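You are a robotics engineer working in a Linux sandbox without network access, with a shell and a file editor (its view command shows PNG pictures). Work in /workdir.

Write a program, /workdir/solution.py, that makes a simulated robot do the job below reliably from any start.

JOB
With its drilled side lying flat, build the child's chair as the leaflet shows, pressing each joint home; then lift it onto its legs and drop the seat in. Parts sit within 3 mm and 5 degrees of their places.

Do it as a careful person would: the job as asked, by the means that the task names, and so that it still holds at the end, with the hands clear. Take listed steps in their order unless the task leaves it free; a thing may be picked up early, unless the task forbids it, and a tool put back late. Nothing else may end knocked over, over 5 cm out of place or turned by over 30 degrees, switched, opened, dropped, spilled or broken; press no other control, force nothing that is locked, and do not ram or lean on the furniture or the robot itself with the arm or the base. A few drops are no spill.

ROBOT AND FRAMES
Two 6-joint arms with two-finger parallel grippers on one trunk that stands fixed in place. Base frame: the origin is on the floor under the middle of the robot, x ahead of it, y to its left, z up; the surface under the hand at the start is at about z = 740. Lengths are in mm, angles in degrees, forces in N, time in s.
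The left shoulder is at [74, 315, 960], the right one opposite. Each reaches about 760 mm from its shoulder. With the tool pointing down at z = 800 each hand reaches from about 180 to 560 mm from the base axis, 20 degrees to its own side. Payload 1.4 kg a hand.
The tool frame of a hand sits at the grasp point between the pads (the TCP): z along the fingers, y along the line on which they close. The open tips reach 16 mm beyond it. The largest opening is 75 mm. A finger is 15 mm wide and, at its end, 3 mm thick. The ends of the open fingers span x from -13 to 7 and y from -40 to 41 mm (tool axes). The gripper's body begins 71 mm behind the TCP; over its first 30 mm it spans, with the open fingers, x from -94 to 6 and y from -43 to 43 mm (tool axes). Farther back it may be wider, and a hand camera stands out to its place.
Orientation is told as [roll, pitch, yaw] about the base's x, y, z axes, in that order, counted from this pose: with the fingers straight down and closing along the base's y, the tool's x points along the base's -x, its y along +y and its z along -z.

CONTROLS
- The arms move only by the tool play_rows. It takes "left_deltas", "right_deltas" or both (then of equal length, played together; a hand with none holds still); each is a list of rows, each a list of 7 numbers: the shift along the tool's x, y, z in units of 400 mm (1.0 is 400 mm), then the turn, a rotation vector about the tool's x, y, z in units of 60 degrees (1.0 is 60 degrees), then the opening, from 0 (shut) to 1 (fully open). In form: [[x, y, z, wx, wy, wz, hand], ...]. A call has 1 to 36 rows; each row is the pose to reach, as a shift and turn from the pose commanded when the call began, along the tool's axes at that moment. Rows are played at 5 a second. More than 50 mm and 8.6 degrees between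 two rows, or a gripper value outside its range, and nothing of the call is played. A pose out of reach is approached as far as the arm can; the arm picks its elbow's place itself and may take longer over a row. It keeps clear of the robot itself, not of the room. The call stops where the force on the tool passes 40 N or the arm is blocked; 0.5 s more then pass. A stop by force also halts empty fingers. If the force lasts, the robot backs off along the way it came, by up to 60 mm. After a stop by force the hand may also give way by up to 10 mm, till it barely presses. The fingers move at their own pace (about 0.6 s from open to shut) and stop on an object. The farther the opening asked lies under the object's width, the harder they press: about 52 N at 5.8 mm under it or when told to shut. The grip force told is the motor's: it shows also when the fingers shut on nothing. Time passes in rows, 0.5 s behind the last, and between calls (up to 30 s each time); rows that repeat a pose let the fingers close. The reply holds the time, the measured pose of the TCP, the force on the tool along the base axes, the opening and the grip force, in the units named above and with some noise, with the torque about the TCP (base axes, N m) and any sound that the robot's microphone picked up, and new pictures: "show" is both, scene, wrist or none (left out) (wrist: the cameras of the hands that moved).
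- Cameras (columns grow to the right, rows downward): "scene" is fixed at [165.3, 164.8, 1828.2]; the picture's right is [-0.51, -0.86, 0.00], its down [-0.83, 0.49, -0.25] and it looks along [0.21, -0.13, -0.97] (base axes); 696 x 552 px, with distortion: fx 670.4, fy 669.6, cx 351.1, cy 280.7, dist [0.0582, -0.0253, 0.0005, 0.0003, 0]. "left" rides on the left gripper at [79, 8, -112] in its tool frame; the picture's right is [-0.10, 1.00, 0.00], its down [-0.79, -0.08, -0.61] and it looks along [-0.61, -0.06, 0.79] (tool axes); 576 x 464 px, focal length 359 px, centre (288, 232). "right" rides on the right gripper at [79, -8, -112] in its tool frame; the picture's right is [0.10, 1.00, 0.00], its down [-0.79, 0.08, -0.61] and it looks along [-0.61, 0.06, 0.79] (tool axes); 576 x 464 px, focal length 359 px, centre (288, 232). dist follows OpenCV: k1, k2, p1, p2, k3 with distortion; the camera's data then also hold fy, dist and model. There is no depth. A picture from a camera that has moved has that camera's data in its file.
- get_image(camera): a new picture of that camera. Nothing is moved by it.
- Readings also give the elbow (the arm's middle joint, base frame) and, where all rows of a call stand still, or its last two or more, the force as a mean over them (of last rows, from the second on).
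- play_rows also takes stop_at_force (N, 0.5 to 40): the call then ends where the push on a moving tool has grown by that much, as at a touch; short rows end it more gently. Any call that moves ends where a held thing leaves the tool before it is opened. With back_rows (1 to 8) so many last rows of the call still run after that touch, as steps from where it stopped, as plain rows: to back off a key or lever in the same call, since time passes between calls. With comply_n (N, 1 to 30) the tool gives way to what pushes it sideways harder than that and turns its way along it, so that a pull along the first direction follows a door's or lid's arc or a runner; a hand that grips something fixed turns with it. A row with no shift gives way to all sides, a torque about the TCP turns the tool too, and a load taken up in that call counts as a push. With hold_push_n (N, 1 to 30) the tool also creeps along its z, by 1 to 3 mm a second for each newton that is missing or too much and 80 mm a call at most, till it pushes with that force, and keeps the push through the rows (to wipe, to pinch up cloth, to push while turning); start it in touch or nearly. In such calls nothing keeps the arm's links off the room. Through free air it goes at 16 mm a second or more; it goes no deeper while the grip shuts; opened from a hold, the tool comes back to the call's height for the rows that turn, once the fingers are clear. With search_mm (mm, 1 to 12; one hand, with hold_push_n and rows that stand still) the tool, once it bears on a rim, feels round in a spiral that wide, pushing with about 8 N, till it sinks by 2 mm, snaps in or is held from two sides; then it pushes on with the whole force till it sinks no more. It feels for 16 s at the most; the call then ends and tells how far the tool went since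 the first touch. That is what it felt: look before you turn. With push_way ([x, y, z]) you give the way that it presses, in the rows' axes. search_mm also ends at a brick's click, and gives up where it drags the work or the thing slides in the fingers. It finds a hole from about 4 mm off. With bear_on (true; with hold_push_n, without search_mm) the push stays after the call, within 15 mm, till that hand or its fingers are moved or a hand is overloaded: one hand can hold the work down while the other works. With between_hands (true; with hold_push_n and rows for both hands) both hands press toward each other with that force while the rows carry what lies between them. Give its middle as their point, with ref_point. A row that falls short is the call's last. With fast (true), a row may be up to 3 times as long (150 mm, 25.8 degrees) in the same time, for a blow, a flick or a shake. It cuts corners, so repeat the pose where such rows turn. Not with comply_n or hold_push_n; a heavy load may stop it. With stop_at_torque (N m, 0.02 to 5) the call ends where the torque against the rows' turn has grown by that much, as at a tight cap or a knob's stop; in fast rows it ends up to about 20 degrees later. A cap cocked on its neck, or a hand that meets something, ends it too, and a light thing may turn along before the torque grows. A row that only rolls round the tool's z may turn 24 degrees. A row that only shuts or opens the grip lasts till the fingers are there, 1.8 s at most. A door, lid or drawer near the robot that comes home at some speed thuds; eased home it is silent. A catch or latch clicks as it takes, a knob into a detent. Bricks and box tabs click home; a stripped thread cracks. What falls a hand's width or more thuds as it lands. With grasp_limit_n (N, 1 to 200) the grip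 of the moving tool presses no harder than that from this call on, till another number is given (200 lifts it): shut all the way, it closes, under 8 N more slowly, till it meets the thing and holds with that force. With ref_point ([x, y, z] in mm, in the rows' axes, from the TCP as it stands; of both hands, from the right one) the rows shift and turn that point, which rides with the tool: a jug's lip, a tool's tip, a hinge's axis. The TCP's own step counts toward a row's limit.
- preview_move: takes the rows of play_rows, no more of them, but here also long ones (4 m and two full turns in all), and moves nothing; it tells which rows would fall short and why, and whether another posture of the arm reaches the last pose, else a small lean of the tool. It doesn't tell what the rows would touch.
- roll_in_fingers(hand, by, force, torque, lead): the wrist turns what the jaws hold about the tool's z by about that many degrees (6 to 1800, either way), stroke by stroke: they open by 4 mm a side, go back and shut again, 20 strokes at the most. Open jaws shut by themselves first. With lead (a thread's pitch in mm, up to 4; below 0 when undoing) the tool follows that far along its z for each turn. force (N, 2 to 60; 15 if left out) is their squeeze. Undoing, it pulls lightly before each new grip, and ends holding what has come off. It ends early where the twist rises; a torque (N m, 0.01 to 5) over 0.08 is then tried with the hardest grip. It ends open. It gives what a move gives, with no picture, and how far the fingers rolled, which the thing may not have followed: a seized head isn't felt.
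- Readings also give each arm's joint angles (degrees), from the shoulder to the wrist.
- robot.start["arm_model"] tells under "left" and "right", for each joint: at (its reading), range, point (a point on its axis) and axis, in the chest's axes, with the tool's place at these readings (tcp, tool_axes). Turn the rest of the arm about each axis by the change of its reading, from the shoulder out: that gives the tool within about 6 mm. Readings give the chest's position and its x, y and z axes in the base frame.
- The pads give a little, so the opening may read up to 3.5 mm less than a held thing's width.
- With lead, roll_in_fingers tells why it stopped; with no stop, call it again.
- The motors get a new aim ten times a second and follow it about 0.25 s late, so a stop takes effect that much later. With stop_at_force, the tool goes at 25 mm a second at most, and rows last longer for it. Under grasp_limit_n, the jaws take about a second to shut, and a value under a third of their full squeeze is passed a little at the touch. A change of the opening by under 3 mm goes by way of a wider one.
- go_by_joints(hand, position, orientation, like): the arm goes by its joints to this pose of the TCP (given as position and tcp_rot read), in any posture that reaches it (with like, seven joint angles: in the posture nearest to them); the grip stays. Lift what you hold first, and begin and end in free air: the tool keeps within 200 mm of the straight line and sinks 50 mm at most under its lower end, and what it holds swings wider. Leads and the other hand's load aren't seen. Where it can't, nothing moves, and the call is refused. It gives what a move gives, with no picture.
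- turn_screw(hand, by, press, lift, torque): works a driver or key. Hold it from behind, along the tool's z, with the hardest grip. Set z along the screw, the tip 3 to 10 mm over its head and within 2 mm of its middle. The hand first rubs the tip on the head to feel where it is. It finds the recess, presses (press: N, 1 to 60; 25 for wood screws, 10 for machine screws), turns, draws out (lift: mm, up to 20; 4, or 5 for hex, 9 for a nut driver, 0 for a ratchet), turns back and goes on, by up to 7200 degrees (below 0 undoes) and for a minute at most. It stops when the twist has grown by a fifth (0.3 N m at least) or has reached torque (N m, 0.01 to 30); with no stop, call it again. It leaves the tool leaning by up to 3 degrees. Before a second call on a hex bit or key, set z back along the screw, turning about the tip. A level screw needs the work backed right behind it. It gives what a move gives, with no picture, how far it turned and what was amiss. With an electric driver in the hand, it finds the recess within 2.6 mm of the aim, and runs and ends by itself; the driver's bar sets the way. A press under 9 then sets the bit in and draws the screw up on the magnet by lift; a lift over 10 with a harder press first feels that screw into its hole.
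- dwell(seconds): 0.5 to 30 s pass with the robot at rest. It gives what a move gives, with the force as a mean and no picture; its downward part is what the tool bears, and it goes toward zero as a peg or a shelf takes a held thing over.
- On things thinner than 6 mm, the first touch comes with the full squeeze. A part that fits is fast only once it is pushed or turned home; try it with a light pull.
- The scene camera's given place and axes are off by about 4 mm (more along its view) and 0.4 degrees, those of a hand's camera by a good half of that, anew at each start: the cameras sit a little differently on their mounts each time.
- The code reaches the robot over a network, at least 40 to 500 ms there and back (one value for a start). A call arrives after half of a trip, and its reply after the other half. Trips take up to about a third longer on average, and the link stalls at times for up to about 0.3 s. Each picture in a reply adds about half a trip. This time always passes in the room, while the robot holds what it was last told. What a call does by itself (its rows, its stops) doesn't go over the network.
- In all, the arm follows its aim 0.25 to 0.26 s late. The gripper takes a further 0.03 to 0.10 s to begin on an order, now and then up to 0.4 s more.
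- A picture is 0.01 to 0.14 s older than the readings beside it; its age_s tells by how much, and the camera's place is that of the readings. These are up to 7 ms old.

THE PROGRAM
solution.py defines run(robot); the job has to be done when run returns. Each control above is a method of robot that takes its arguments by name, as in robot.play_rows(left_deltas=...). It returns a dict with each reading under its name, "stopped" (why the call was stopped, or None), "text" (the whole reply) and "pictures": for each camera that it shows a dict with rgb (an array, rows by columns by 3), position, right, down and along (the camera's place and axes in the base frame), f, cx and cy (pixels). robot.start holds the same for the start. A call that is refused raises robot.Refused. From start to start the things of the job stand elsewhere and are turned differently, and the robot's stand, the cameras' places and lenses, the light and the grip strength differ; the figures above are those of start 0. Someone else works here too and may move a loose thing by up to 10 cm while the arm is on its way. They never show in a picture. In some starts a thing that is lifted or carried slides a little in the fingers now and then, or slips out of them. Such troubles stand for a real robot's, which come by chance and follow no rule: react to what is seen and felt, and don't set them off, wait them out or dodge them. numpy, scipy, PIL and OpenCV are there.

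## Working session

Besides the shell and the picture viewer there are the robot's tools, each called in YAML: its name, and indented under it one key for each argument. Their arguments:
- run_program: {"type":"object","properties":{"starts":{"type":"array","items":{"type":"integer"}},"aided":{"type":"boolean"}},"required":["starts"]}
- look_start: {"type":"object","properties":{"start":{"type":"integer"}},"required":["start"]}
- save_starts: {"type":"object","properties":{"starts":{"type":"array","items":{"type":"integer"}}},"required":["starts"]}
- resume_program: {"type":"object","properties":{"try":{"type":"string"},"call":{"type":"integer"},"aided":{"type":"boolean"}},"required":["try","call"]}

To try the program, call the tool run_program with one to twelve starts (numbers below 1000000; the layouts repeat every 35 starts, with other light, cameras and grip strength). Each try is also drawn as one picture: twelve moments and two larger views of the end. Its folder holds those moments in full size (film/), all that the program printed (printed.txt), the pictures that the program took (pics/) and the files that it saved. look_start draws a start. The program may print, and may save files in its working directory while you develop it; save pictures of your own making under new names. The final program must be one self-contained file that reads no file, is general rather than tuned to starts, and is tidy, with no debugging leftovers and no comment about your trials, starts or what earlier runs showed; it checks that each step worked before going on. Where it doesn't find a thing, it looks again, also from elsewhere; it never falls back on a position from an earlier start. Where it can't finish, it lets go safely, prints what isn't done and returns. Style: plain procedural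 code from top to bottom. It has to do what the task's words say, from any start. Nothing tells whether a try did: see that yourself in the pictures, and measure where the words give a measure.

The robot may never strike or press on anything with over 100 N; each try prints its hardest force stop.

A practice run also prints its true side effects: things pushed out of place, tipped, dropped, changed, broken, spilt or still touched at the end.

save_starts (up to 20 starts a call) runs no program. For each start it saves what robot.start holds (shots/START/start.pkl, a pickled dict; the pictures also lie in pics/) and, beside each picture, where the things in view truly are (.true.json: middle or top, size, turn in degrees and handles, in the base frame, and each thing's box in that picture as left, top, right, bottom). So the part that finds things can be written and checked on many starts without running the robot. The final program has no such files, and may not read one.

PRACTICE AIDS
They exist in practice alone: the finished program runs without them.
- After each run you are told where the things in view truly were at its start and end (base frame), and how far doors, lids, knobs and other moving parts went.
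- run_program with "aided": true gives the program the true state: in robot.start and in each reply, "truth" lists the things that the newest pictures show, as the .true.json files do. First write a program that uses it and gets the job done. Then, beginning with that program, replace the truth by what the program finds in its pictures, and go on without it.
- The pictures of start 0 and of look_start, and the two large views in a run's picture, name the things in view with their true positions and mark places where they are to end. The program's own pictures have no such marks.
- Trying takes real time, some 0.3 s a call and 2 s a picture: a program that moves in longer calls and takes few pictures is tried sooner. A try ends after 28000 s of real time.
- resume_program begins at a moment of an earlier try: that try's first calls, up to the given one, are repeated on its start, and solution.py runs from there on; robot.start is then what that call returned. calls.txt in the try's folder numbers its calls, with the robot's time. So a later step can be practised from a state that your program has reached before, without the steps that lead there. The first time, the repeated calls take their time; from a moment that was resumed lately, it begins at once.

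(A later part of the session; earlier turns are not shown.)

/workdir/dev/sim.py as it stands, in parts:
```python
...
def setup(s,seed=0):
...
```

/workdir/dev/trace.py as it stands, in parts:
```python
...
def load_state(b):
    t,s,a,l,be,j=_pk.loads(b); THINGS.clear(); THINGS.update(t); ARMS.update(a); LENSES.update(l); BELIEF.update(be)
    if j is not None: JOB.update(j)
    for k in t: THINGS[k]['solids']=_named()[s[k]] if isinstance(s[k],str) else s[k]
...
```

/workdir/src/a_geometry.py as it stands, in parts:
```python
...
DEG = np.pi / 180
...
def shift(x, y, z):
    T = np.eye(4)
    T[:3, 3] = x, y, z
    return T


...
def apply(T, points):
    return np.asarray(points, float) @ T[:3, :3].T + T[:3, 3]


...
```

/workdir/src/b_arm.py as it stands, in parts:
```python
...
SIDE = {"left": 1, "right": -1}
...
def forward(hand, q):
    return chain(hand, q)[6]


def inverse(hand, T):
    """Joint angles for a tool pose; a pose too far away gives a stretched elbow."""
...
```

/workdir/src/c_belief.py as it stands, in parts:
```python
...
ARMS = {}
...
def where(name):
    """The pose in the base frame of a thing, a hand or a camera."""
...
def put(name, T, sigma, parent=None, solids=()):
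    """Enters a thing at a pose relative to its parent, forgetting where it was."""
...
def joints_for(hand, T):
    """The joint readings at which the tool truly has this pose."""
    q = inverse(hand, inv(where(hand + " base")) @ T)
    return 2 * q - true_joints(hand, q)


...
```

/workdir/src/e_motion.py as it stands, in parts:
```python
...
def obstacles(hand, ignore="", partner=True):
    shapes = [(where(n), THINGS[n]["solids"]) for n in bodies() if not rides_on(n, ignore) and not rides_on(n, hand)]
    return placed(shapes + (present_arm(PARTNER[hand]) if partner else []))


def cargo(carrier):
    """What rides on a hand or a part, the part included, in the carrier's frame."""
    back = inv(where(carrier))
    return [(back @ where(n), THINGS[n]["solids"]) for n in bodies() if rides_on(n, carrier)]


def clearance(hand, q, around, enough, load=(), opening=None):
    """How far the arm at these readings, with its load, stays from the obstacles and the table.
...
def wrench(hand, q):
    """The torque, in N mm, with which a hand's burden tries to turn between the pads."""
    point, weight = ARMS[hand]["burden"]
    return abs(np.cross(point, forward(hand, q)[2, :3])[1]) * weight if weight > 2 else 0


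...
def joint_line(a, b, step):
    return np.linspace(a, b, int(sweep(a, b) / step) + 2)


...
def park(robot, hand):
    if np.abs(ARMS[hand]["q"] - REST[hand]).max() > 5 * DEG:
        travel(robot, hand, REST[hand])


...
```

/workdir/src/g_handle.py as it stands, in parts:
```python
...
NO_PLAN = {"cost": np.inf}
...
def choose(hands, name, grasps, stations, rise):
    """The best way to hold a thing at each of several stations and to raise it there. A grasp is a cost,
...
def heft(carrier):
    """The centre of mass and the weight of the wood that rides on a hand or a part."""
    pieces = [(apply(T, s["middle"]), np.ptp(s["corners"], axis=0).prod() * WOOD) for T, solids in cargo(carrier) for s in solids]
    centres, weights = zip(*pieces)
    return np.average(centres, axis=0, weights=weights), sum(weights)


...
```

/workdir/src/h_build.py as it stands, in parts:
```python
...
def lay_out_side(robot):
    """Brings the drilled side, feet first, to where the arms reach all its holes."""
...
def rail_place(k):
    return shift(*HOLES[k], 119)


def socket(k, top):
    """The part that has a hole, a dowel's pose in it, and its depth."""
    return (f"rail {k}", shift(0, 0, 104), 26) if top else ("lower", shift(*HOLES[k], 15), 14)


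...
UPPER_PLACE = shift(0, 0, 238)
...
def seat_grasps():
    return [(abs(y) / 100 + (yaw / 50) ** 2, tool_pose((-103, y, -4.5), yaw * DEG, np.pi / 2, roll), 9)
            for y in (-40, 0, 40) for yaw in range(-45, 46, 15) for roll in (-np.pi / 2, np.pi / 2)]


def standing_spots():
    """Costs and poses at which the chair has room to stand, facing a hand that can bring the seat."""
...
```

```bash
cd /workdir && cat src/h_build.py src/i_run.py dev/trace.py dev/mk.sh dev/e10.py dev/sim.py dev/fake.py /tmp/a.py dev/off.py dev/pic.py
```

```text
# ---------------------------------------------------------------- the drilled side


def frame_grasps():
    """Grasps from above, across the pale rail or a leg of a side frame, about where it balances."""
    spots = [(abs(y + 23) / 30, (-28, y, 1), np.pi / 2, 36) for y in (-38, -23, -8)] + [(0.5, (-64, y, 1), 0, 28) for y in (-96, 96)]
    return [(cost + abs(lean) / 150, tool_pose(point, yaw + flip, lean * DEG) @ shift(0, 0, -10), width)
            for cost, point, yaw, width in spots for flip in (0, np.pi) for lean in range(-50, 51, 10)]


def awkwardness(T):
    """Nothing if the arms reach all joints of a side frame at this pose."""
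    far = np.linalg.norm((apply(T, (*HOLES[5], 0)) - shoulder("right"))[:2])
    near = max(380, JOB["edge"] + 140)
    return max(0, far - 555) / 30 + max(0, near - T[0, 3]) / 12 + max(0, T[0, 3] - 430) / 20 + max(0, abs(heading(T)) / DEG - 8) / 6


def lay_out_side(robot):
    """Brings the drilled side, feet first, to where the arms reach all its holes."""
    while awkwardness(where("lower")) > 0.5:
        now = where("lower")
        spots = [pose(rot(2, yaw * DEG), (x, now[1, 3] + y, TABLE + 9))
                 for x in range(380, 441, 12) for y in range(-48, 49, 8) for yaw in (0, 3, -3, 7, -7, 12, -12, 18, -18, 25, -25)]
        spots = list(free_spots("lower", [T for T in spots if awkwardness(T) < awkwardness(now) - 0.4], 9))
        station = [(awkwardness(T) + abs(heading(T)) + cost, T)
                   for cost, some in ((0, free_spots("lower", spots, 20)), (0.4, spots)) for T in some]
        plan = choose(SIDE, "lower", frame_grasps(), [[(0, now)], station], 40)
        if plan is NO_PLAN:
            return
        carry(robot, plan, plan["poses"][1])


# ---------------------------------------------------------------- dowels


def rail_place(k):
    return shift(*HOLES[k], 119)


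def socket(k, top):
    """The part that has a hole, a dowel's pose in it, and its depth."""
    return (f"rail {k}", shift(0, 0, 104), 26) if top else ("lower", shift(*HOLES[k], 15), 14)


def dowel_in(hole):
    base, S, _ = hole
    return next((name for name in bodies() if THINGS[name]["solids"] is DOWEL and THINGS[name]["parent"] == base
                 and apart(THINGS[name]["T"], S)[0] < 20), None)


def plan_dowel(name, source, hole):
    grasps = [(abs(lean - 25) / 60, tool_pose((0, 0, 18), 0, lean * DEG) @ shift(0, 0, -8), 8) for lean in range(-5, 66, 10)]
    plans = []
    for hand in SIDE:
        stations = [[(0.3 * abs(wrapped(heading(T @ S) - bearing(hand, T[:3, 3]))), T @ S) for S in turns(24)]
                    for T in (source, where(hole[0]) @ hole[1])]
        plans.append(choose([hand], name, grasps, stations, 48))
    return min(plans, key=lambda plan: plan["cost"])


def move_dowel(robot, name, hole):
    base, _, depth = hole
    plan = plan_dowel(name, where(name), hole)
    if plan is NO_PLAN:
        raise Mishap(f"no arm can take {name} to its hole")
    relabel(name, inv(where(name)) @ plan["poses"][0])
    S = inv(where(base)) @ plan["poses"][1]
    hand = grasp(robot, plan)
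    lift(robot, hand, 45)
    mate(robot, hand, base, S, [(0, 0, -20)], depth)
    press(robot, hand, where(name)[:3, 3], 8)
    reply = release(robot, hand, base)
    put(name, S, spread(0.3, 0.5), base)
    loosen("lower", lying(2.5, 0.8))
    shares = track(view_in(reply, hand))
    note('placed', shares.get(name), truth(name), truth('lower'))  #DEV


def fit_dowel(robot, k, top):
    """Puts a dowel in a hole; one that no arm can take there goes by way of another hole."""
    hole = socket(k, top)
    name = min((n for n in bodies() if THINGS[n]["parent"] == "tray"), key=lambda n: where(n)[0, 3] + where(n)[1, 3] / 10)
    direct = plan_dowel(name, where(name), hole)["cost"]
    if direct > 1.8:
        stops = [socket(j, top) for j in range(6) if j != k and not dowel_in(socket(j, top))]
        relays = cheapest_first((max(plan_dowel(name, where(name), stop)["cost"],
                                     plan_dowel(name, where(stop[0]) @ stop[1], hole)["cost"]), stop) for stop in stops)
        if relays and relays[0][0] < direct - 0.6:
            move_dowel(robot, name, relays[0][1])
    move_dowel(robot, name, hole)


# ---------------------------------------------------------------- rails


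def rail_grasps(name, heights, leans):
    """Grasps across a lying rail. The leans are those of the tool once the rail stands."""
    half = THINGS[name]["solids"][0]["corners"].max(0)
    flat = int(abs(where(name)[2, 1]) > 0.7)
    return [(abs(z) / 400, turns(4)[flat] @ tool_pose((min(0, half[flat] - 20), 0, z), 0, lean * DEG, roll), 2 * half[1 - flat])
            for z in heights for lean in leans for roll in (0, np.pi)]


def either_way(T, cost=0.0):
    return [(cost, T @ S) for S in turns(2)]


def plan_squaring(k, T):
    grasps = [(abs(lean) / 100 + 0.1 * (n % 2), tool_pose((0, 0, 102), n * np.pi / 2, lean * DEG), (18, RAIL_WIDTHS[k])[n % 2])
              for n in range(4) for lean in range(-60, 71, 10)]
    ends = [(0.2 * apart(end, T)[1], end) for _, end in either_way(where("lower") @ rail_place(k))]
    return choose(SIDE, f"rail {k}", grasps, [[(0, T)], ends], 0)


def plan_standing(k, sources):
    grasps = rail_grasps(f"rail {k}", (-60, -30, 0, 30, 60, 90), range(35, 116, 10))
    stands = [where("lower") @ rail_place(k) @ S for S in turns(24)[:12]]
    stands = either_way(stands[0]) + cheapest_first(option for T in stands[1:] for option in either_way(T, 0.7 + plan_squaring(k, T)["cost"]))
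    return choose(SIDE, f"rail {k}", grasps, [stands, sources], 50)


def plan_laying(name, spot):
    grasps = [(cost, S @ G, width) for cost, G, width in rail_grasps(name, (-50, 0, 50), range(60, 121, 15)) for S in turns(2)
              if (where(name) @ S)[2, :3] @ G[:3, 2] < 0]
    return choose(SIDE, name, grasps, [[(0, spot)], [(0, where(name))]], 40)


def lay_handier(robot, k, cost_now):
    """Lays a rail where it can be taken up more easily, if there is such a place."""
    name = f"rail {k}"
    now = where(name)
    spots = (pose(rot(2, yaw) @ now[:3, :3], (x, y, now[2, 3]))
             for x, y, yaw in RANDOM.uniform((250, -600, -np.pi), (650, 400, np.pi), (4000, 3)))
    layings = ((plan_laying(name, spot), spot) for spot in free_spots(name, spots, 18))
    layings = list(itertools.islice((pair for pair in layings if pair[0] is not NO_PLAN), 50))
    least = min((plan["cost"] for plan, _ in layings), default=0)
    then = plan_standing(k, [option for plan, spot in layings for option in either_way(spot, 0.5 * (plan["cost"] - least))])
    if then["cost"] < cost_now - 0.8:
        carry(robot, *min(layings, key=lambda pair: apart(pair[1], then["poses"][1])[0]))


def leave_rail(robot, hand, k):
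    """Lets go of a rail on its dowel. Till it has snapped home it may lean and turn."""
    name, reply = f"rail {k}", release(robot, hand, "lower")
    put(name, rail_place(k) @ pose(rot(2, heading(THINGS[name]["T"]))), spread((0.5, 0.5, 0.4), (0.15, 0.15, 3)), "lower")
    THINGS[name]["fast"] = bool(HEARD)
    if not HEARD:
        loosen(name, spread(0.7, 3.5), where(name) @ shift(0, 0, -110))
    loosen("lower", lying(2.5, 0.8))
    seen = sees(view_in(reply, hand), name)
    note('left', HEARD, untwist(inv(rail_place(k)) @ THINGS[name]["T"]) / spread(1, 1), truth(name), truth('lower'))  #DEV
    if not seen:
        raise missed(name)


def askew(name):
    return abs(wrapped(heading(inv(where("lower")) @ where(name)), np.pi))


def stand_rail(robot, k):
    """Stands a rail on its dowel. If it is in line it is pressed home, else let go of before it can snap."""
    name = f"rail {k}"
    plan = plan_standing(k, either_way(where(name)))
    if plan["cost"] > 3.3:
        lay_handier(robot, k, plan["cost"])
        plan = plan_standing(k, either_way(where(name)))
    if plan is NO_PLAN:
        raise Mishap(f"no arm can take {name} to its dowel")
    relabel(name, inv(where(name)) @ plan["poses"][1])
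    S = inv(where("lower")) @ plan["poses"][0]
    hand = grasp(robot, plan)
    lift(robot, hand, 50)
    HEARD.clear()
    mate(robot, hand, "lower", shift(0, 0, 7) @ S, [(0, 0, -110)], 19, [(0, 0, z) for z in (-130, -122, -114)])
    if askew(name) < 2 * DEG:
        ease(robot, hand, holding_at(hand, "lower", S), pace=5)
        snap_home(robot, hand, where(name)[:3, 3], (8, 13))
    leave_rail(robot, hand, k)


def square_rail(robot, k):
    """Takes a standing rail by its top, turns it in line with the leg and presses it home."""
    name = f"rail {k}"
    plan, back = plan_squaring(k, where(name)), inv(where("lower"))
    loosen(name, spread(0, (1.5, 1.5, 1)), where(name) @ shift(0, 0, -110))
    HEARD.clear()
    hand = grasp(robot, plan)
    S = back @ plan["poses"][1]
    ARMS[hand]["burden"] = heft(hand)
    glide(robot, hand, shift(0, 0, 5) @ where(hand))
    for _ in range(3):
        if not HEARD:
            reply = ease(robot, hand, holding_at(hand, "lower", shift(0, 0, 6) @ S), "wrist", pace=10)
            loosen("lower", lying(1.5, 0.5))
            check_hold(hand, view_in(reply, hand))
            note('twisted', untwist(inv(where("lower") @ S) @ where(name)) / spread(1, 1), truth(name), truth('lower'))  #DEV
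            if askew(name) < 1.5 * DEG:
                ease(robot, hand, holding_at(hand, "lower", S), pace=5)
                snap_home(robot, hand, where(name)[:3, 3], (12, 20))
                break
    leave_rail(robot, hand, k)


def fit_rail(robot, k):
    rail = THINGS[f"rail {k}"]
    if rail["parent"] != "lower":
        stand_rail(robot, k)
    if not rail["fast"]:
        square_rail(robot, k)
    if not rail["fast"]:
        raise Mishap(f"rail {k} does not snap home")


# ---------------------------------------------------------------- the second side

UPPER_PLACE = shift(0, 0, 238)


def fit_upper(robot):
    hand = grasp(robot, choose(SIDE, "upper", frame_grasps(), [[(0, where("upper"))], [(0, where("lower") @ UPPER_PLACE)]], 36))
    lift(robot, hand, 50)
    checkpoint('upper held')  #DEV
    HEARD.clear()
    mate(robot, hand, "lower", shift(0, 0, 1) @ UPPER_PLACE, np.c_[HOLES, np.full(6, -9)][[2, 3, 5]], 13, np.c_[HOLES, np.full(6, -25)])
    checkpoint('upper on')  #DEV
    snap_home(robot, hand, where(hand)[:3, 3], (12, 20))
    reply = release(robot, hand, "lower")
    put("upper", UPPER_PLACE, spread((0.5, 0.5, 3), (1, 1, 0.2)), "lower")
    loosen("lower", lying(2.5, 0.8))
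    track(view_in(reply, hand))
    note('upper', HEARD, untwist(inv(UPPER_PLACE) @ THINGS["upper"]["T"]) / spread(1, 1), truth("upper"), truth('lower'))  #DEV


def press_joint(robot, k):
    """Presses the second side down on a rail with shut fingertips."""
    def tips(yaw, lean, height):
        return tool_pose(apply(where("upper"), (*HOLES[k], 9 + height)), yaw, lean) @ shift(-7, 0, -16)

    options = []
    for hand in SIDE:
        around, ahead = obstacles(hand, partner=False), bearing(hand, tips(0, 0, 0)[:3, 3])
        for swerve, lean in itertools.product(np.arange(-30, 31, 15) * DEG, np.arange(5, 66, 10) * DEG):
            T = tips(ahead + swerve, lean, 30)
            options.append((abs(swerve) + abs(lean - 0.25) + strain(hand, T) + crowding(hand, T, around, 0), hand, ahead + swerve, lean))
    if not cheapest_first(options):
        raise Mishap(f"no arm reaches joint {k}")
    _, hand, yaw, lean = cheapest_first(options)[0]
    note('plan', 'joint', hand, float(_), lean / DEG)  #DEV
    park(robot, PARTNER[hand])
    ARMS[hand]["opening"] = 0
    reply = travel(robot, hand, joints_for(hand, tips(yaw, lean, 30)), "wrist")
    loosen("lower", lying(2, 0.6))
    track(view_in(reply, hand))
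    ease(robot, hand, tips(yaw, lean, 0))
    press(robot, hand, apply(where("upper"), (*HOLES[k], 9)), min(24, 12 / np.sin(lean)))
    glide(robot, hand, tips(yaw, lean, 35))
    note('joint', k, HEARD, truth("upper"))  #DEV


# ---------------------------------------------------------------- standing the chair up, and its seat

SEAT_PLACE = pose(np.array([[0, 0, 1], [-1, 0, 0], [0, -1, 0]]), (-1, 1.5, 119))


def seat_grasps():
    return [(abs(y) / 100 + (yaw / 50) ** 2, tool_pose((-103, y, -4.5), yaw * DEG, np.pi / 2, roll), 9)
            for y in (-40, 0, 40) for yaw in range(-45, 46, 15) for roll in (-np.pi / 2, np.pi / 2)]


def standing_spots():
    """Costs and poses at which the chair has room to stand, facing a hand that can bring the seat."""
    holds = [(plan["cost"], plan["hand"], plan["G"]) for plan in
             (choose(SIDE, "seat", [option], [[(0, where("seat"))]], 40) for option in seat_grasps()) if plan is not NO_PLAN]
    spots = []
    for x, y, yaw in itertools.product(range(300, 660, 40), range(-480, 321, 40), np.arange(-30, 210, 15) * DEG):
        T = pose(rot(2, yaw) @ rot(1, -np.pi / 2), (x, y, TABLE + 200)) @ shift(0, 0, -119)
        spots.append((min((cost + sum(strain(hand, T @ shift(20, out, 0) @ SEAT_PLACE @ G) for out in (0, 70))
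                           for cost, hand, G in cheapest_first(holds)[:8]), default=np.inf), T))
    return [(cost, T) for cost, spot in cheapest_first(spots) for T in free_spots("lower", [spot], 40)]


def stand_up(robot):
    """Lifts the chair by the seat rail of its upper side and turns it onto its legs."""
    if where("lower")[2, 0] < 0.9:
        grasps = [(abs(y + 35) / 30 + abs(lean) / 80, UPPER_PLACE @ tool_pose((-28, y, 0), yaw, lean * DEG), 36)
                  for y in (-43, -35, -27) for yaw in (-np.pi / 2, np.pi / 2) for lean in range(-40, 41, 10)]
        plan = choose(SIDE, "lower", grasps, [[(0, where("lower"))], standing_spots()], 40)
        carry(robot, plan, plan.get("poses", "--")[1])


def drop_seat_in(robot):
    """Slides the seat's notches round the back legs and lowers it onto the rails."""
    hand = grasp(robot, choose(SIDE, "seat", seat_grasps(), [[(0, where("seat"))]]
                               + [[(0, where("lower") @ shift(24, out, 0) @ SEAT_PLACE)] for out in (0, 30)], 20))
    lift(robot, hand, 45)
    corners = np.array([(112, -108, -4), (112, 108, -4), (-78, 0, -4)])
    watcher = bring_near(robot, hand, "lower", shift(45, 65, 0) @ SEAT_PLACE, corners + 10 * UP)
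    line_up(robot, hand, "lower", shift(26, 34, 0) @ SEAT_PLACE, corners[:2], watcher, [2])
    checkpoint('seat lined up')  #DEV
    ease(robot, hand, holding_at(hand, "lower", shift(24, 20, 0) @ SEAT_PLACE), pace=4)
    loosen("lower", lying(3, 1))
    line_up(robot, hand, "lower", shift(21, 4, 0) @ SEAT_PLACE, corners, watcher, [2])
    ease(robot, hand, holding_at(hand, "lower", shift(3, 3, 0) @ SEAT_PLACE), pace=4)
    note('seat down', untwist(inv(where("lower") @ SEAT_PLACE) @ where("seat")) / spread(1, 1), truth("seat"))  #DEV
    reply = release(robot, hand, "lower")
    put("seat", shift(0, 4, 0) @ SEAT_PLACE, spread((4, 4, 2), 1), "lower")
    loosen("lower", lying(3, 1))
    track(picture(robot, watcher))
    track(view_in(reply, hand))
    note('seat left', untwist(inv(SEAT_PLACE) @ THINGS["seat"]["T"]) / spread(1, 1), truth("seat"), truth("lower"))  #DEV


# ---------------------------------------------------------------- the whole job


def empty_hand(robot, hand):
    """Puts back what a hand still holds, or notes that it is gone, and gets the fingers clear."""
    arm = ARMS[hand]
    name = arm["holds"]
    if name and arm["gap"] < arm["width"] - 3:
        attach(name, None)
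        THINGS[name]["lost"] = True
        arm.update(holds=None, burden=(np.zeros(3), 0.0))
    elif name:
        base, S = arm["source"]
        if apart(where(name), where(base) @ S)[0] > 15:
            glide(robot, hand, shift(0, 0, 35) @ where(hand), pace=8)
            park(robot, PARTNER[hand])
            if base is None:
                return set_down(robot, hand, S)
            mate(robot, hand, base, S, [(0, 0, -20)], 26 if base.startswith("rail") else 16)
        return release(robot, hand, base)
    arm["bias"] = np.zeros(6)
    if clearance(hand, arm["q"], obstacles(hand), 18) < 18:
        if arm["opening"] == 0:
            set_jaws(robot, hand, arm["gap"] + 12)
        draw_back(robot, hand)


def persist(robot, step, *arguments):
    """Does a step; where it goes amiss, takes stock and tries again. Tells whether it got done."""
    for JOB["setbacks"] in range(5):
        try:
            if JOB["setbacks"]:
                for hand in SIDE:
                    empty_hand(robot, hand)
            if JOB["setbacks"] or any(thing["suspect"] for thing in THINGS.values()):
                note('REVIEW', [n for n in THINGS if THINGS[n]["suspect"]])  #DEV
                review(robot)
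            step(robot, *arguments)
            return True
        except (Mishap, robot.Refused) as trouble:
            print(f"Setback: {trouble}.")
            note('SETBACK', step.__name__, arguments, trouble); checkpoint('setback')  #DEV
    return False
import pickle as _pk, time as _time
DEV={'n':0,'log':[],'draw':True,'out':None,'t':0}
np.set_printoptions(precision=2,suppress=True,linewidth=220)
def note(*a):
    if DEV['out'] is None: DEV['out']=open('notes.txt','w',buffering=1)
    print(f"[{DEV['t']:.0f}s c{len(DEV['log'])}]",*[(round(float(x),2) if isinstance(x,(float,np.floating)) else x) for x in a],file=DEV['out'])
def trace_view(view,shares):
    DEV['n']+=1
    note('  view',DEV['n'],view['camera'],len(shares),' '.join(f'{k}:{v:.2f}' for k,v in shares.items() if (v<.7 and THINGS[k]['parent']!='tray') or THINGS[k]['parent'] in ARMS))
    if not DEV['draw']: return
    names=[n for n in bodies() if THINGS[n]['solids'][0]['colour']!=OTHER]
    im=cv2.resize((255*(view['rgb']/255)**.7).astype('u1'),None,fx=1.5,fy=1.5,interpolation=cv2.INTER_CUBIC)[...,::-1].copy()
    if names:
        l=outline(view,names)
        if len(l['X']):
            t,g=find_edges(view,l['pixels'],l['normals'],l['kind'],3)
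            for p,ok in zip(l['pixels'],g&(abs(t)<1.5)): cv2.circle(im,tuple(int(x) for x in (((p+.5)*1.5-.5)*16)),14,(0,255,0) if ok else (0,0,255),-1,cv2.LINE_AA,4)
    cv2.imwrite(f"v{DEV['n']:03d}_{view['camera']}.jpg",im,[cv2.IMWRITE_JPEG_QUALITY,85])
def dump_state():
    return _pk.dumps(({k:{a:b for a,b in v.items() if a!='solids'} for k,v in THINGS.items()},{k:solid_key(v['solids']) for k,v in THINGS.items()},ARMS,LENSES,BELIEF,globals().get('JOB')))
def _named(): return dict(FRAME=FRAME,DOWEL=DOWEL,TRAY=TRAY,SEAT=SEAT,TRUNK=TRUNK,SEAT_STAND=SEAT_STAND,**{f'R{w}':v for w,v in RAILS.items()})
def solid_key(s):
    for k,v in _named().items():
        if s is v: return k
    return s
def load_state(b):
    t,s,a,l,be,j=_pk.loads(b); THINGS.clear(); THINGS.update(t); ARMS.update(a); LENSES.update(l); BELIEF.update(be)
    if j is not None: JOB.update(j)
    for k in t: THINGS[k]['solids']=_named()[s[k]] if isinstance(s[k],str) else s[k]
def checkpoint(tag=''):
    note('CHECKPOINT',tag); open(f"state{len(DEV['log']):04d}.pkl",'wb').write(dump_state())
class Logged:
    def __init__(s,r): s.r=r; s.start=r.start; s.Refused=r.Refused
    def __getattr__(s,k):
        def f(**kw):
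            r=getattr(s.r,k)(**kw); DEV['t']=r.get('time',DEV['t']); DEV['log'].append((k,kw,{a:b for a,b in r.items() if a!='pictures'}))
            if r.get('truth'): DEV['truth']=r['truth']
            ex=[l for l in r['text'].split('\n') if not l.startswith(('time','left_','right_','chest','left joints','right joints','stops so far'))]
            if ex and k!='get_image': note('   >>',' | '.join(ex))
            return r
        return f
def truth(name):
    T=where(name); key={'dowel':'dowel','lower':'left side','upper':'right side','seat':'drop-in','tray':'zzz'}.get(name.split()[0]) or {36:'pine',18:'thin',48:'wide'}[RAIL_WIDTHS[int(name[-1])]]
    c=[t for t in DEV.get('truth',[]) if key in t['name']]
    if not c: return '|-'
    t=min(c,key=lambda t:np.linalg.norm(t['centre']-T[:3,3]))
    if np.linalg.norm(t['centre']-T[:3,3])>30 and ' ' in name: return '|-'
    return f"|{name} T{[int(x) for x in t['centre']]} y{t['yaw']:.0f} t{t['tilt']} d{(T[:3,3]-t['centre']).round(1)}"
def resume(robot,path):
    load_state(open('/workdir/runs/'+path,'rb').read()); take_readings(robot.start)
#!/bin/bash
# usage: mk.sh experiment.py
cd /workdir; (echo 'import os; os.environ["OMP_NUM_THREADS"]=os.environ["OPENBLAS_NUM_THREADS"]="1"'; cat src/[a-y]_*.py dev/trace.py dev/$1; cat <<'F'

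def run(robot):
    import traceback
    t0=_time.time()
    try: main(Logged(robot))
    except Exception: note(traceback.format_exc()); print(traceback.format_exc()[-500:])
    finally:
        note('wall',_time.time()-t0,'cpu',_time.process_time()); checkpoint('end'); _pk.dump((robot.start,DEV['log']),open('log.pkl','wb'))
F
) > solution.py; python3 -m py_compile solution.py
def main(robot):
    survey(robot); checkpoint('surveyed')
    lay_out_side(robot); checkpoint('laid')
    for k in (5,4,1,3,0,2): fit_dowel(robot,k,False)
    checkpoint('dowels')
    for k in (0,1,2,3,5,4): fit_rail(robot,k); checkpoint('rail')
    for k in (5,4,1,3,0,2): fit_dowel(robot,k,True)
    checkpoint('top dowels')
    fit_upper(robot)
exec(open('/workdir/dev/off.py').read())
sys.path.insert(0,'/workdir/dev'); from layouts import layout
os.makedirs('/tmp/sim',exist_ok=True); os.chdir('/tmp/sim')
START=pickle.load(open('/workdir/shots/0/start.pkl','rb'))
np.set_printoptions(precision=0)
def setup(s,seed=0):
    rng=np.random.default_rng(s*100+seed); fresh(); JOB.clear(); JOB['setbacks']=0; begin_belief(START); L=layout(s)
    g=lambda k:[t for t in sorted(L,key=lambda t:-t['centre'][1]) if k in t['name']]
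    P=lambda t:pose(rot(2,(t['yaw']+90)*DEG),t['centre'])
    ox,oy=np.array(g('drop-in')[0]['centre'][:2])-(575,-280); Z=np.zeros(6)
    for h in SIDE:
        a=ARMS[h]; BELIEF['mean'][a['at']][:6]=rng.normal(size=6)*(.7,.7,.7,2,2,2)*DEG; a.update(q=REST[h],aim=REST[h],terms=error_terms(h,REST[h],0))
    put('seat',shift(575+ox,-280+oy,809),Z,solids=SEAT); put('lower',P(g('left side')[0]),Z,solids=FRAME)
    for _ in range(200):
        put('upper',pose(rot(2,0),(378+ox+rng.uniform(-30,30),262+oy+rng.uniform(0,8),749)),Z,solids=FRAME)
        if gap_between(placed([(where('upper'),FRAME)]),placed([(where('lower'),FRAME)]),10)>=10: break
    put('tray',shift(494+ox,330+oy,740),Z,solids=TRAY)
    for k,(x,y) in enumerate(SOCKETS): put(f'dowel {k}',shift(x,y,25),Z,'tray',DOWEL)
    for k in range(6):
        if k<2: T=P(g('pine')[k]); y=T[1,3]
        else: y-=rng.uniform(42,62); T=pose(rot(2,rng.normal()*3*DEG),(308+ox+rng.uniform(-32,32),y,740+RAIL_WIDTHS[k]/2))
        put(f'rail {k}',T@pose(rot(1,-np.pi/2)),Z,solids=RAILS[RAIL_WIDTHS[k]])
    put('room',np.eye(4),Z,solids=[box((645+ox,1000),(-100+oy,430+oy),(740,1000)),box((850+ox,1000),(-700,700),(740,1000)),box((150+ox,900),(-900,-626+oy),(740,810)),box((150+ox,900),(520+oy,900),(740,810))])
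    put('seat stand',where('seat'),Z,solids=SEAT_STAND)
    JOB['edge']=150+ox; JOB['table']=(GRID[...,0]>150+ox)&(GRID[...,1]<450+oy)
    return ox,oy
exec(open('/workdir/dev/sim.py').read())
import collections
ROWS=[0]
def play(robot,aims,show='none',**o):
    for h,rows in aims.items():
        a=ARMS[h]; prev=a['aim']
        for q in rows:
            d,an=apart(forward(h,prev),forward(h,q)); prev=q
            assert d<50 and an<8.6*DEG,('step',d,an/DEG)
        a['aim']=q=rows[-1]
        for _ in range(6): q=q+a['aim']-aim_at(h,q)
        a.update(q=q,terms=error_terms(h,q,0),gap=a['opening'] or WIDTH[0]); ROWS[0]+=len(rows)+5
    return {'short':False}
WIDTH=[0]; _grasp=grasp
def grasp(robot,plan,*a): WIDTH[0]=plan.get('width'); return _grasp(robot,plan,*a)
_release=release
def release(*a,**k): r=_release(*a,**k); WIDTH[0]=0; return r
def track(view,names=None): return {n:1 for n in THINGS}
def view_in(r,c): return {'camera':c}
def picture(r,c): return {'camera':c}
def doubt(*a): return np.zeros(3)
_press=press
def press(*a): HEARD.append('snap'); return _press(*a)
def checkpoint(t=''): pass
PLANS=[]
def note(*a):
    if 'plan' in a[0]: PLANS.append(a)
def trial(s,steps,seed=0,verbose=False):
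    setup(s,seed); PLANS.clear(); ROWS[0]=0; t=time.time(); res='ok'
    try:
        for f,*a in steps: f(None,*a)
    except Mishap as e: res=f'FAIL {f.__name__} {a} {e}'
    fl=lambda p:next((f'{x:.1f}' for x in p if isinstance(x,float)),'')
    print(s,where('lower')[:2,3],res,f'{time.time()-t:.0f}s sim {ROWS[0]/5:.0f}',' '.join(p[1][0]+''.join(x[0].upper() for x in p if isinstance(x,str) and x in SIDE)+fl(p) for p in PLANS),flush=True)
    if verbose:
        for p in PLANS: print('  ',*p)
_route=route
def route(hand,goal,*a):
    try: return _route(hand,goal,*a)
    except Mishap:
        pickle.dump((dump_state(),hand,goal),open(f'/tmp/sim/route{int(time.time()*10)%100000}.pkl','wb')); raise
exec(open('/workdir/dev/fake.py').read())
def cheat(r):
    for k in range(6):
        put(f'rail {k}',rail_place(k),np.zeros(6),'lower')
        for top in (0,1): b,S,_=socket(k,top); put(f'dowel {k+6*top}',S,np.zeros(6),b)
def show(r): print('   chair',apply(where('lower'),(0,0,119))[:2],round(np.arctan2(where('lower')[1,1],where('lower')[0,1])/DEG-90)%360)
build=[(fit_dowel,k,False) for k in (5,4,1,3,0,2)]+[(fit_rail,k) for k in (0,1,2,3,5,4)]+[(fit_dowel,k,True) for k in (5,4,1,3,0,2)]
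steps=[(lay_out_side,)]+(build if sys.argv[1]=='all' else [(cheat,)])+[(fit_upper,)]+[(press_joint,k) for k in (0,2,3,1,4,5)]+[(stand_up,),(show,),(drop_seat_in,)]
for s in map(int,sys.argv[2:]): trial(s,steps,verbose=len(sys.argv)==3)
import os; os.environ["OMP_NUM_THREADS"]=os.environ["OPENBLAS_NUM_THREADS"]="1"
import glob,pickle,sys,time
exec(''.join(open(f).read() for f in sorted(glob.glob('/workdir/src/[a-y]_*.py')))+open('/workdir/dev/trace.py').read())
def fresh():
    THINGS.clear(); ARMS.clear(); LENSES.clear(); BELIEF.update(mean=np.zeros(0),cov=np.zeros((0,0)))
exec(open('/workdir/dev/off.py').read())
import json
os.makedirs('/tmp/t5',exist_ok=True); os.chdir('/tmp/t5')
def pic(R,f):
    p=json.load(open(f'/workdir/runs/{R}/pics/{f}.json')); p['rgb']=cv2.imread(f'/workdir/runs/{R}/pics/{f}.png')[...,::-1]; return make_view(f.split('_')[1],p)
def state(R,n,c=None):
    load_state(open(f'/workdir/runs/{R}/state{n:04d}.pkl','rb').read())
    if c: take_readings(pickle.load(open(f'/workdir/runs/{R}/log.pkl','rb'))[1][c-1][2])
```

```bash
cd /workdir && rm -f /tmp/sim/route*.pkl; time python3 /tmp/a.py end 0; ls /tmp/sim/
```

```text
0 [392.  19.] FAIL fit_upper [] the left arm finds no free way 15s sim 30 lL1.0 uL1.1
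   plan lower left 1.0049255166634454 [-0. -0. -1.] [-28. -23.  11.] [-47.  64.  57.  58.   1.  39.] [-49.  55.  75.  50.   1.  40.]
   plan upper left 1.0796119369077464 [-0. -0. -1.] [-28. -18.  10.] [ -2.  29. 124.  25.  31.  87.] [-40.  22.  75.  62.  24.  45.]
route66048.pkl
real	0m16.451s
user	0m15.970s
sys	0m0.145s
```

View /workdir/start0/pics/000_scene.png

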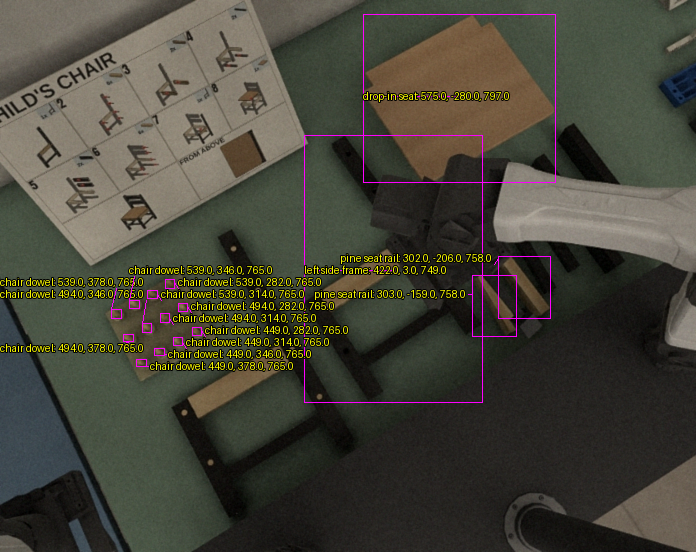

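```bash
cd /workdir && cat > /tmp/r.py <<'E'
exec(open('/workdir/dev/fake.py').read())
np.set_printoptions(precision=1)
st,hand,goal=pickle.load(open(sorted(glob.glob('/tmp/sim/route*.pkl'),key=os.path.getmtime)[-1],'rb')); load_state(st)
start=ARMS[hand]['q']; around,load=obstacles(hand),cargo(hand)
print(hand,start/DEG,goal/DEG,ARMS[hand]['burden'])
for q in joint_line(start,goal,40): print(q/DEG,forward(hand,q)[:3,3],round(clearance(hand,q,around,40,load),1),round(wrench(hand,q)))
for h in (20,50,100,150,200,240):
    q=inverse(hand,shift(0,0,h)@forward(hand,start)); print(h,q/DEG,round(clearance(hand,q,around,40,load),1),round(wrench(hand,q)))
E
python3 /tmp/r.py
```

```text
left [-49.   50.2  71.5  57.7   1.   40.4] [  2.5  22.5 120.9  37.4  31.1  92.3] (array([0., 0., 0.]), 0.0)
[-49.   50.2  71.5  57.7   1.   40.4] [363.1  -9.1 810.3] -1.0 0
[-46.1  48.7  74.2  56.5   2.7  43.3] [372.2   7.9 810. ] -1.0 0
[-43.2  47.1  77.   55.4   4.3  46.2] [380.2  25.1 809.6] -1.0 0
[-40.4  45.6  79.7  54.3   6.   49.1] [387.1  42.4 809.2] -1.0 0
[-37.5  44.   82.5  53.2   7.7  51.9] [392.9  59.7 808.7] -1.0 0
[-34.6  42.5  85.2  52.1   9.4  54.8] [397.6  76.9 808.2] -1.0 0
[-31.8  41.   88.   50.9  11.   57.7] [401.2  94.  807.8] -1.0 0
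[-28.9  39.4  90.7  49.8  12.7  60.6] [403.8 110.9 807.3] -1.0 0
[-26.1  37.9  93.5  48.7  14.4  63.5] [405.4 127.6 806.8] -1.0 0
[-23.2  36.3  96.2  47.6  16.   66.4] [405.9 143.8 806.3] -1.0 0
[-20.3  34.8  99.   46.4  17.7  69.2] [405.6 159.7 805.9] -1.0 0
[-17.5  33.3 101.7  45.3  19.4  72.1] [404.3 175.1 805.4] -1.0 0
[-14.6  31.7 104.4  44.2  21.1  75. ] [402.2 190.  805. ] -1.0 0
[-11.8  30.2 107.2  43.1  22.7  77.9] [399.3 204.3 804.7] 18.0 0
[ -8.9  28.6 109.9  41.9  24.4  80.8] [395.7 217.9 804.4] 29.7 0
[ -6.   27.1 112.7  40.8  26.1  83.7] [391.4 230.9 804.1] 31.6 0
[ -3.2  25.6 115.4  39.7  27.7  86.5] [386.5 243.3 804. ] 29.1 0
[ -0.3  24.  118.2  38.6  29.4  89.4] [381.1 254.9 803.9] 29.4 0
[  2.5  22.5 120.9  37.4  31.1  92.3] [375.2 265.7 803.9] 28.2 0
20 [-49.   48.8  69.4  61.2   1.   40.4] -1.0 0
50 [-49.   47.1  65.3  66.9   1.   40.4] -1.0 0
100 [-49.   46.3  55.5  77.6   1.   40.4] -1.0 0
150 [-49.   49.4  38.4  91.6   1.   40.4] -1.0 0
200 [-49.   56.6  13.8 108.9   1.   40.4] -1.0 0
240 [-49.   53.2  13.8 112.4   1.   40.4] -1.0 0
```

```bash
cd /workdir && sed -i "s/^def cheat(r):/def cheat(r):\n    for h in SIDE: park(r,h)/" /tmp/a.py && cat > /tmp/s.py <<'E'
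exec(open('/workdir/dev/fake.py').read())
np.set_printoptions(precision=1)
def cheat(r):
    for h in SIDE: park(r,h)
    for k in range(6):
        put(f'rail {k}',rail_place(k),np.zeros(6),'lower')
        for top in (0,1): b,S,_=socket(k,top); put(f'dowel {k+6*top}',S,np.zeros(6),b)
    put('upper',UPPER_PLACE,np.zeros(6),'lower')
setup(int(sys.argv[1])); lay_out_side(None); cheat(None)
print(where('lower'), heft('lower'))
for o in seat_grasps():
    p=choose(SIDE,'seat',[o],[[(0,where('seat'))]],40); 
    if p is not NO_PLAN: print(o[1][:3,3],o[1][:3,2],o[1][:3,0],p['hand'],p['cost'],joints_for(p['hand'],where('seat')@o[1])/DEG)
t=time.time(); sp=standing_spots(); print(len(sp),time.time()-t)
for c,T in sp[:200]: print(round(c,2),apply(T,(0,0,119))[:2],round(np.arctan2(T[1,1],T[0,1])/DEG))
E
python3 /tmp/s.py 16 | head -120
```

```text
[[  1.   0.   0. 392.]
 [  0.   1.   0.  40.]
 [  0.   0.   1. 749.]
 [  0.   0.   0.   1.]] (array([ -9.1, -33.8, 119. ]), np.float64(9.217781856))
0 0.20826196670532227
```

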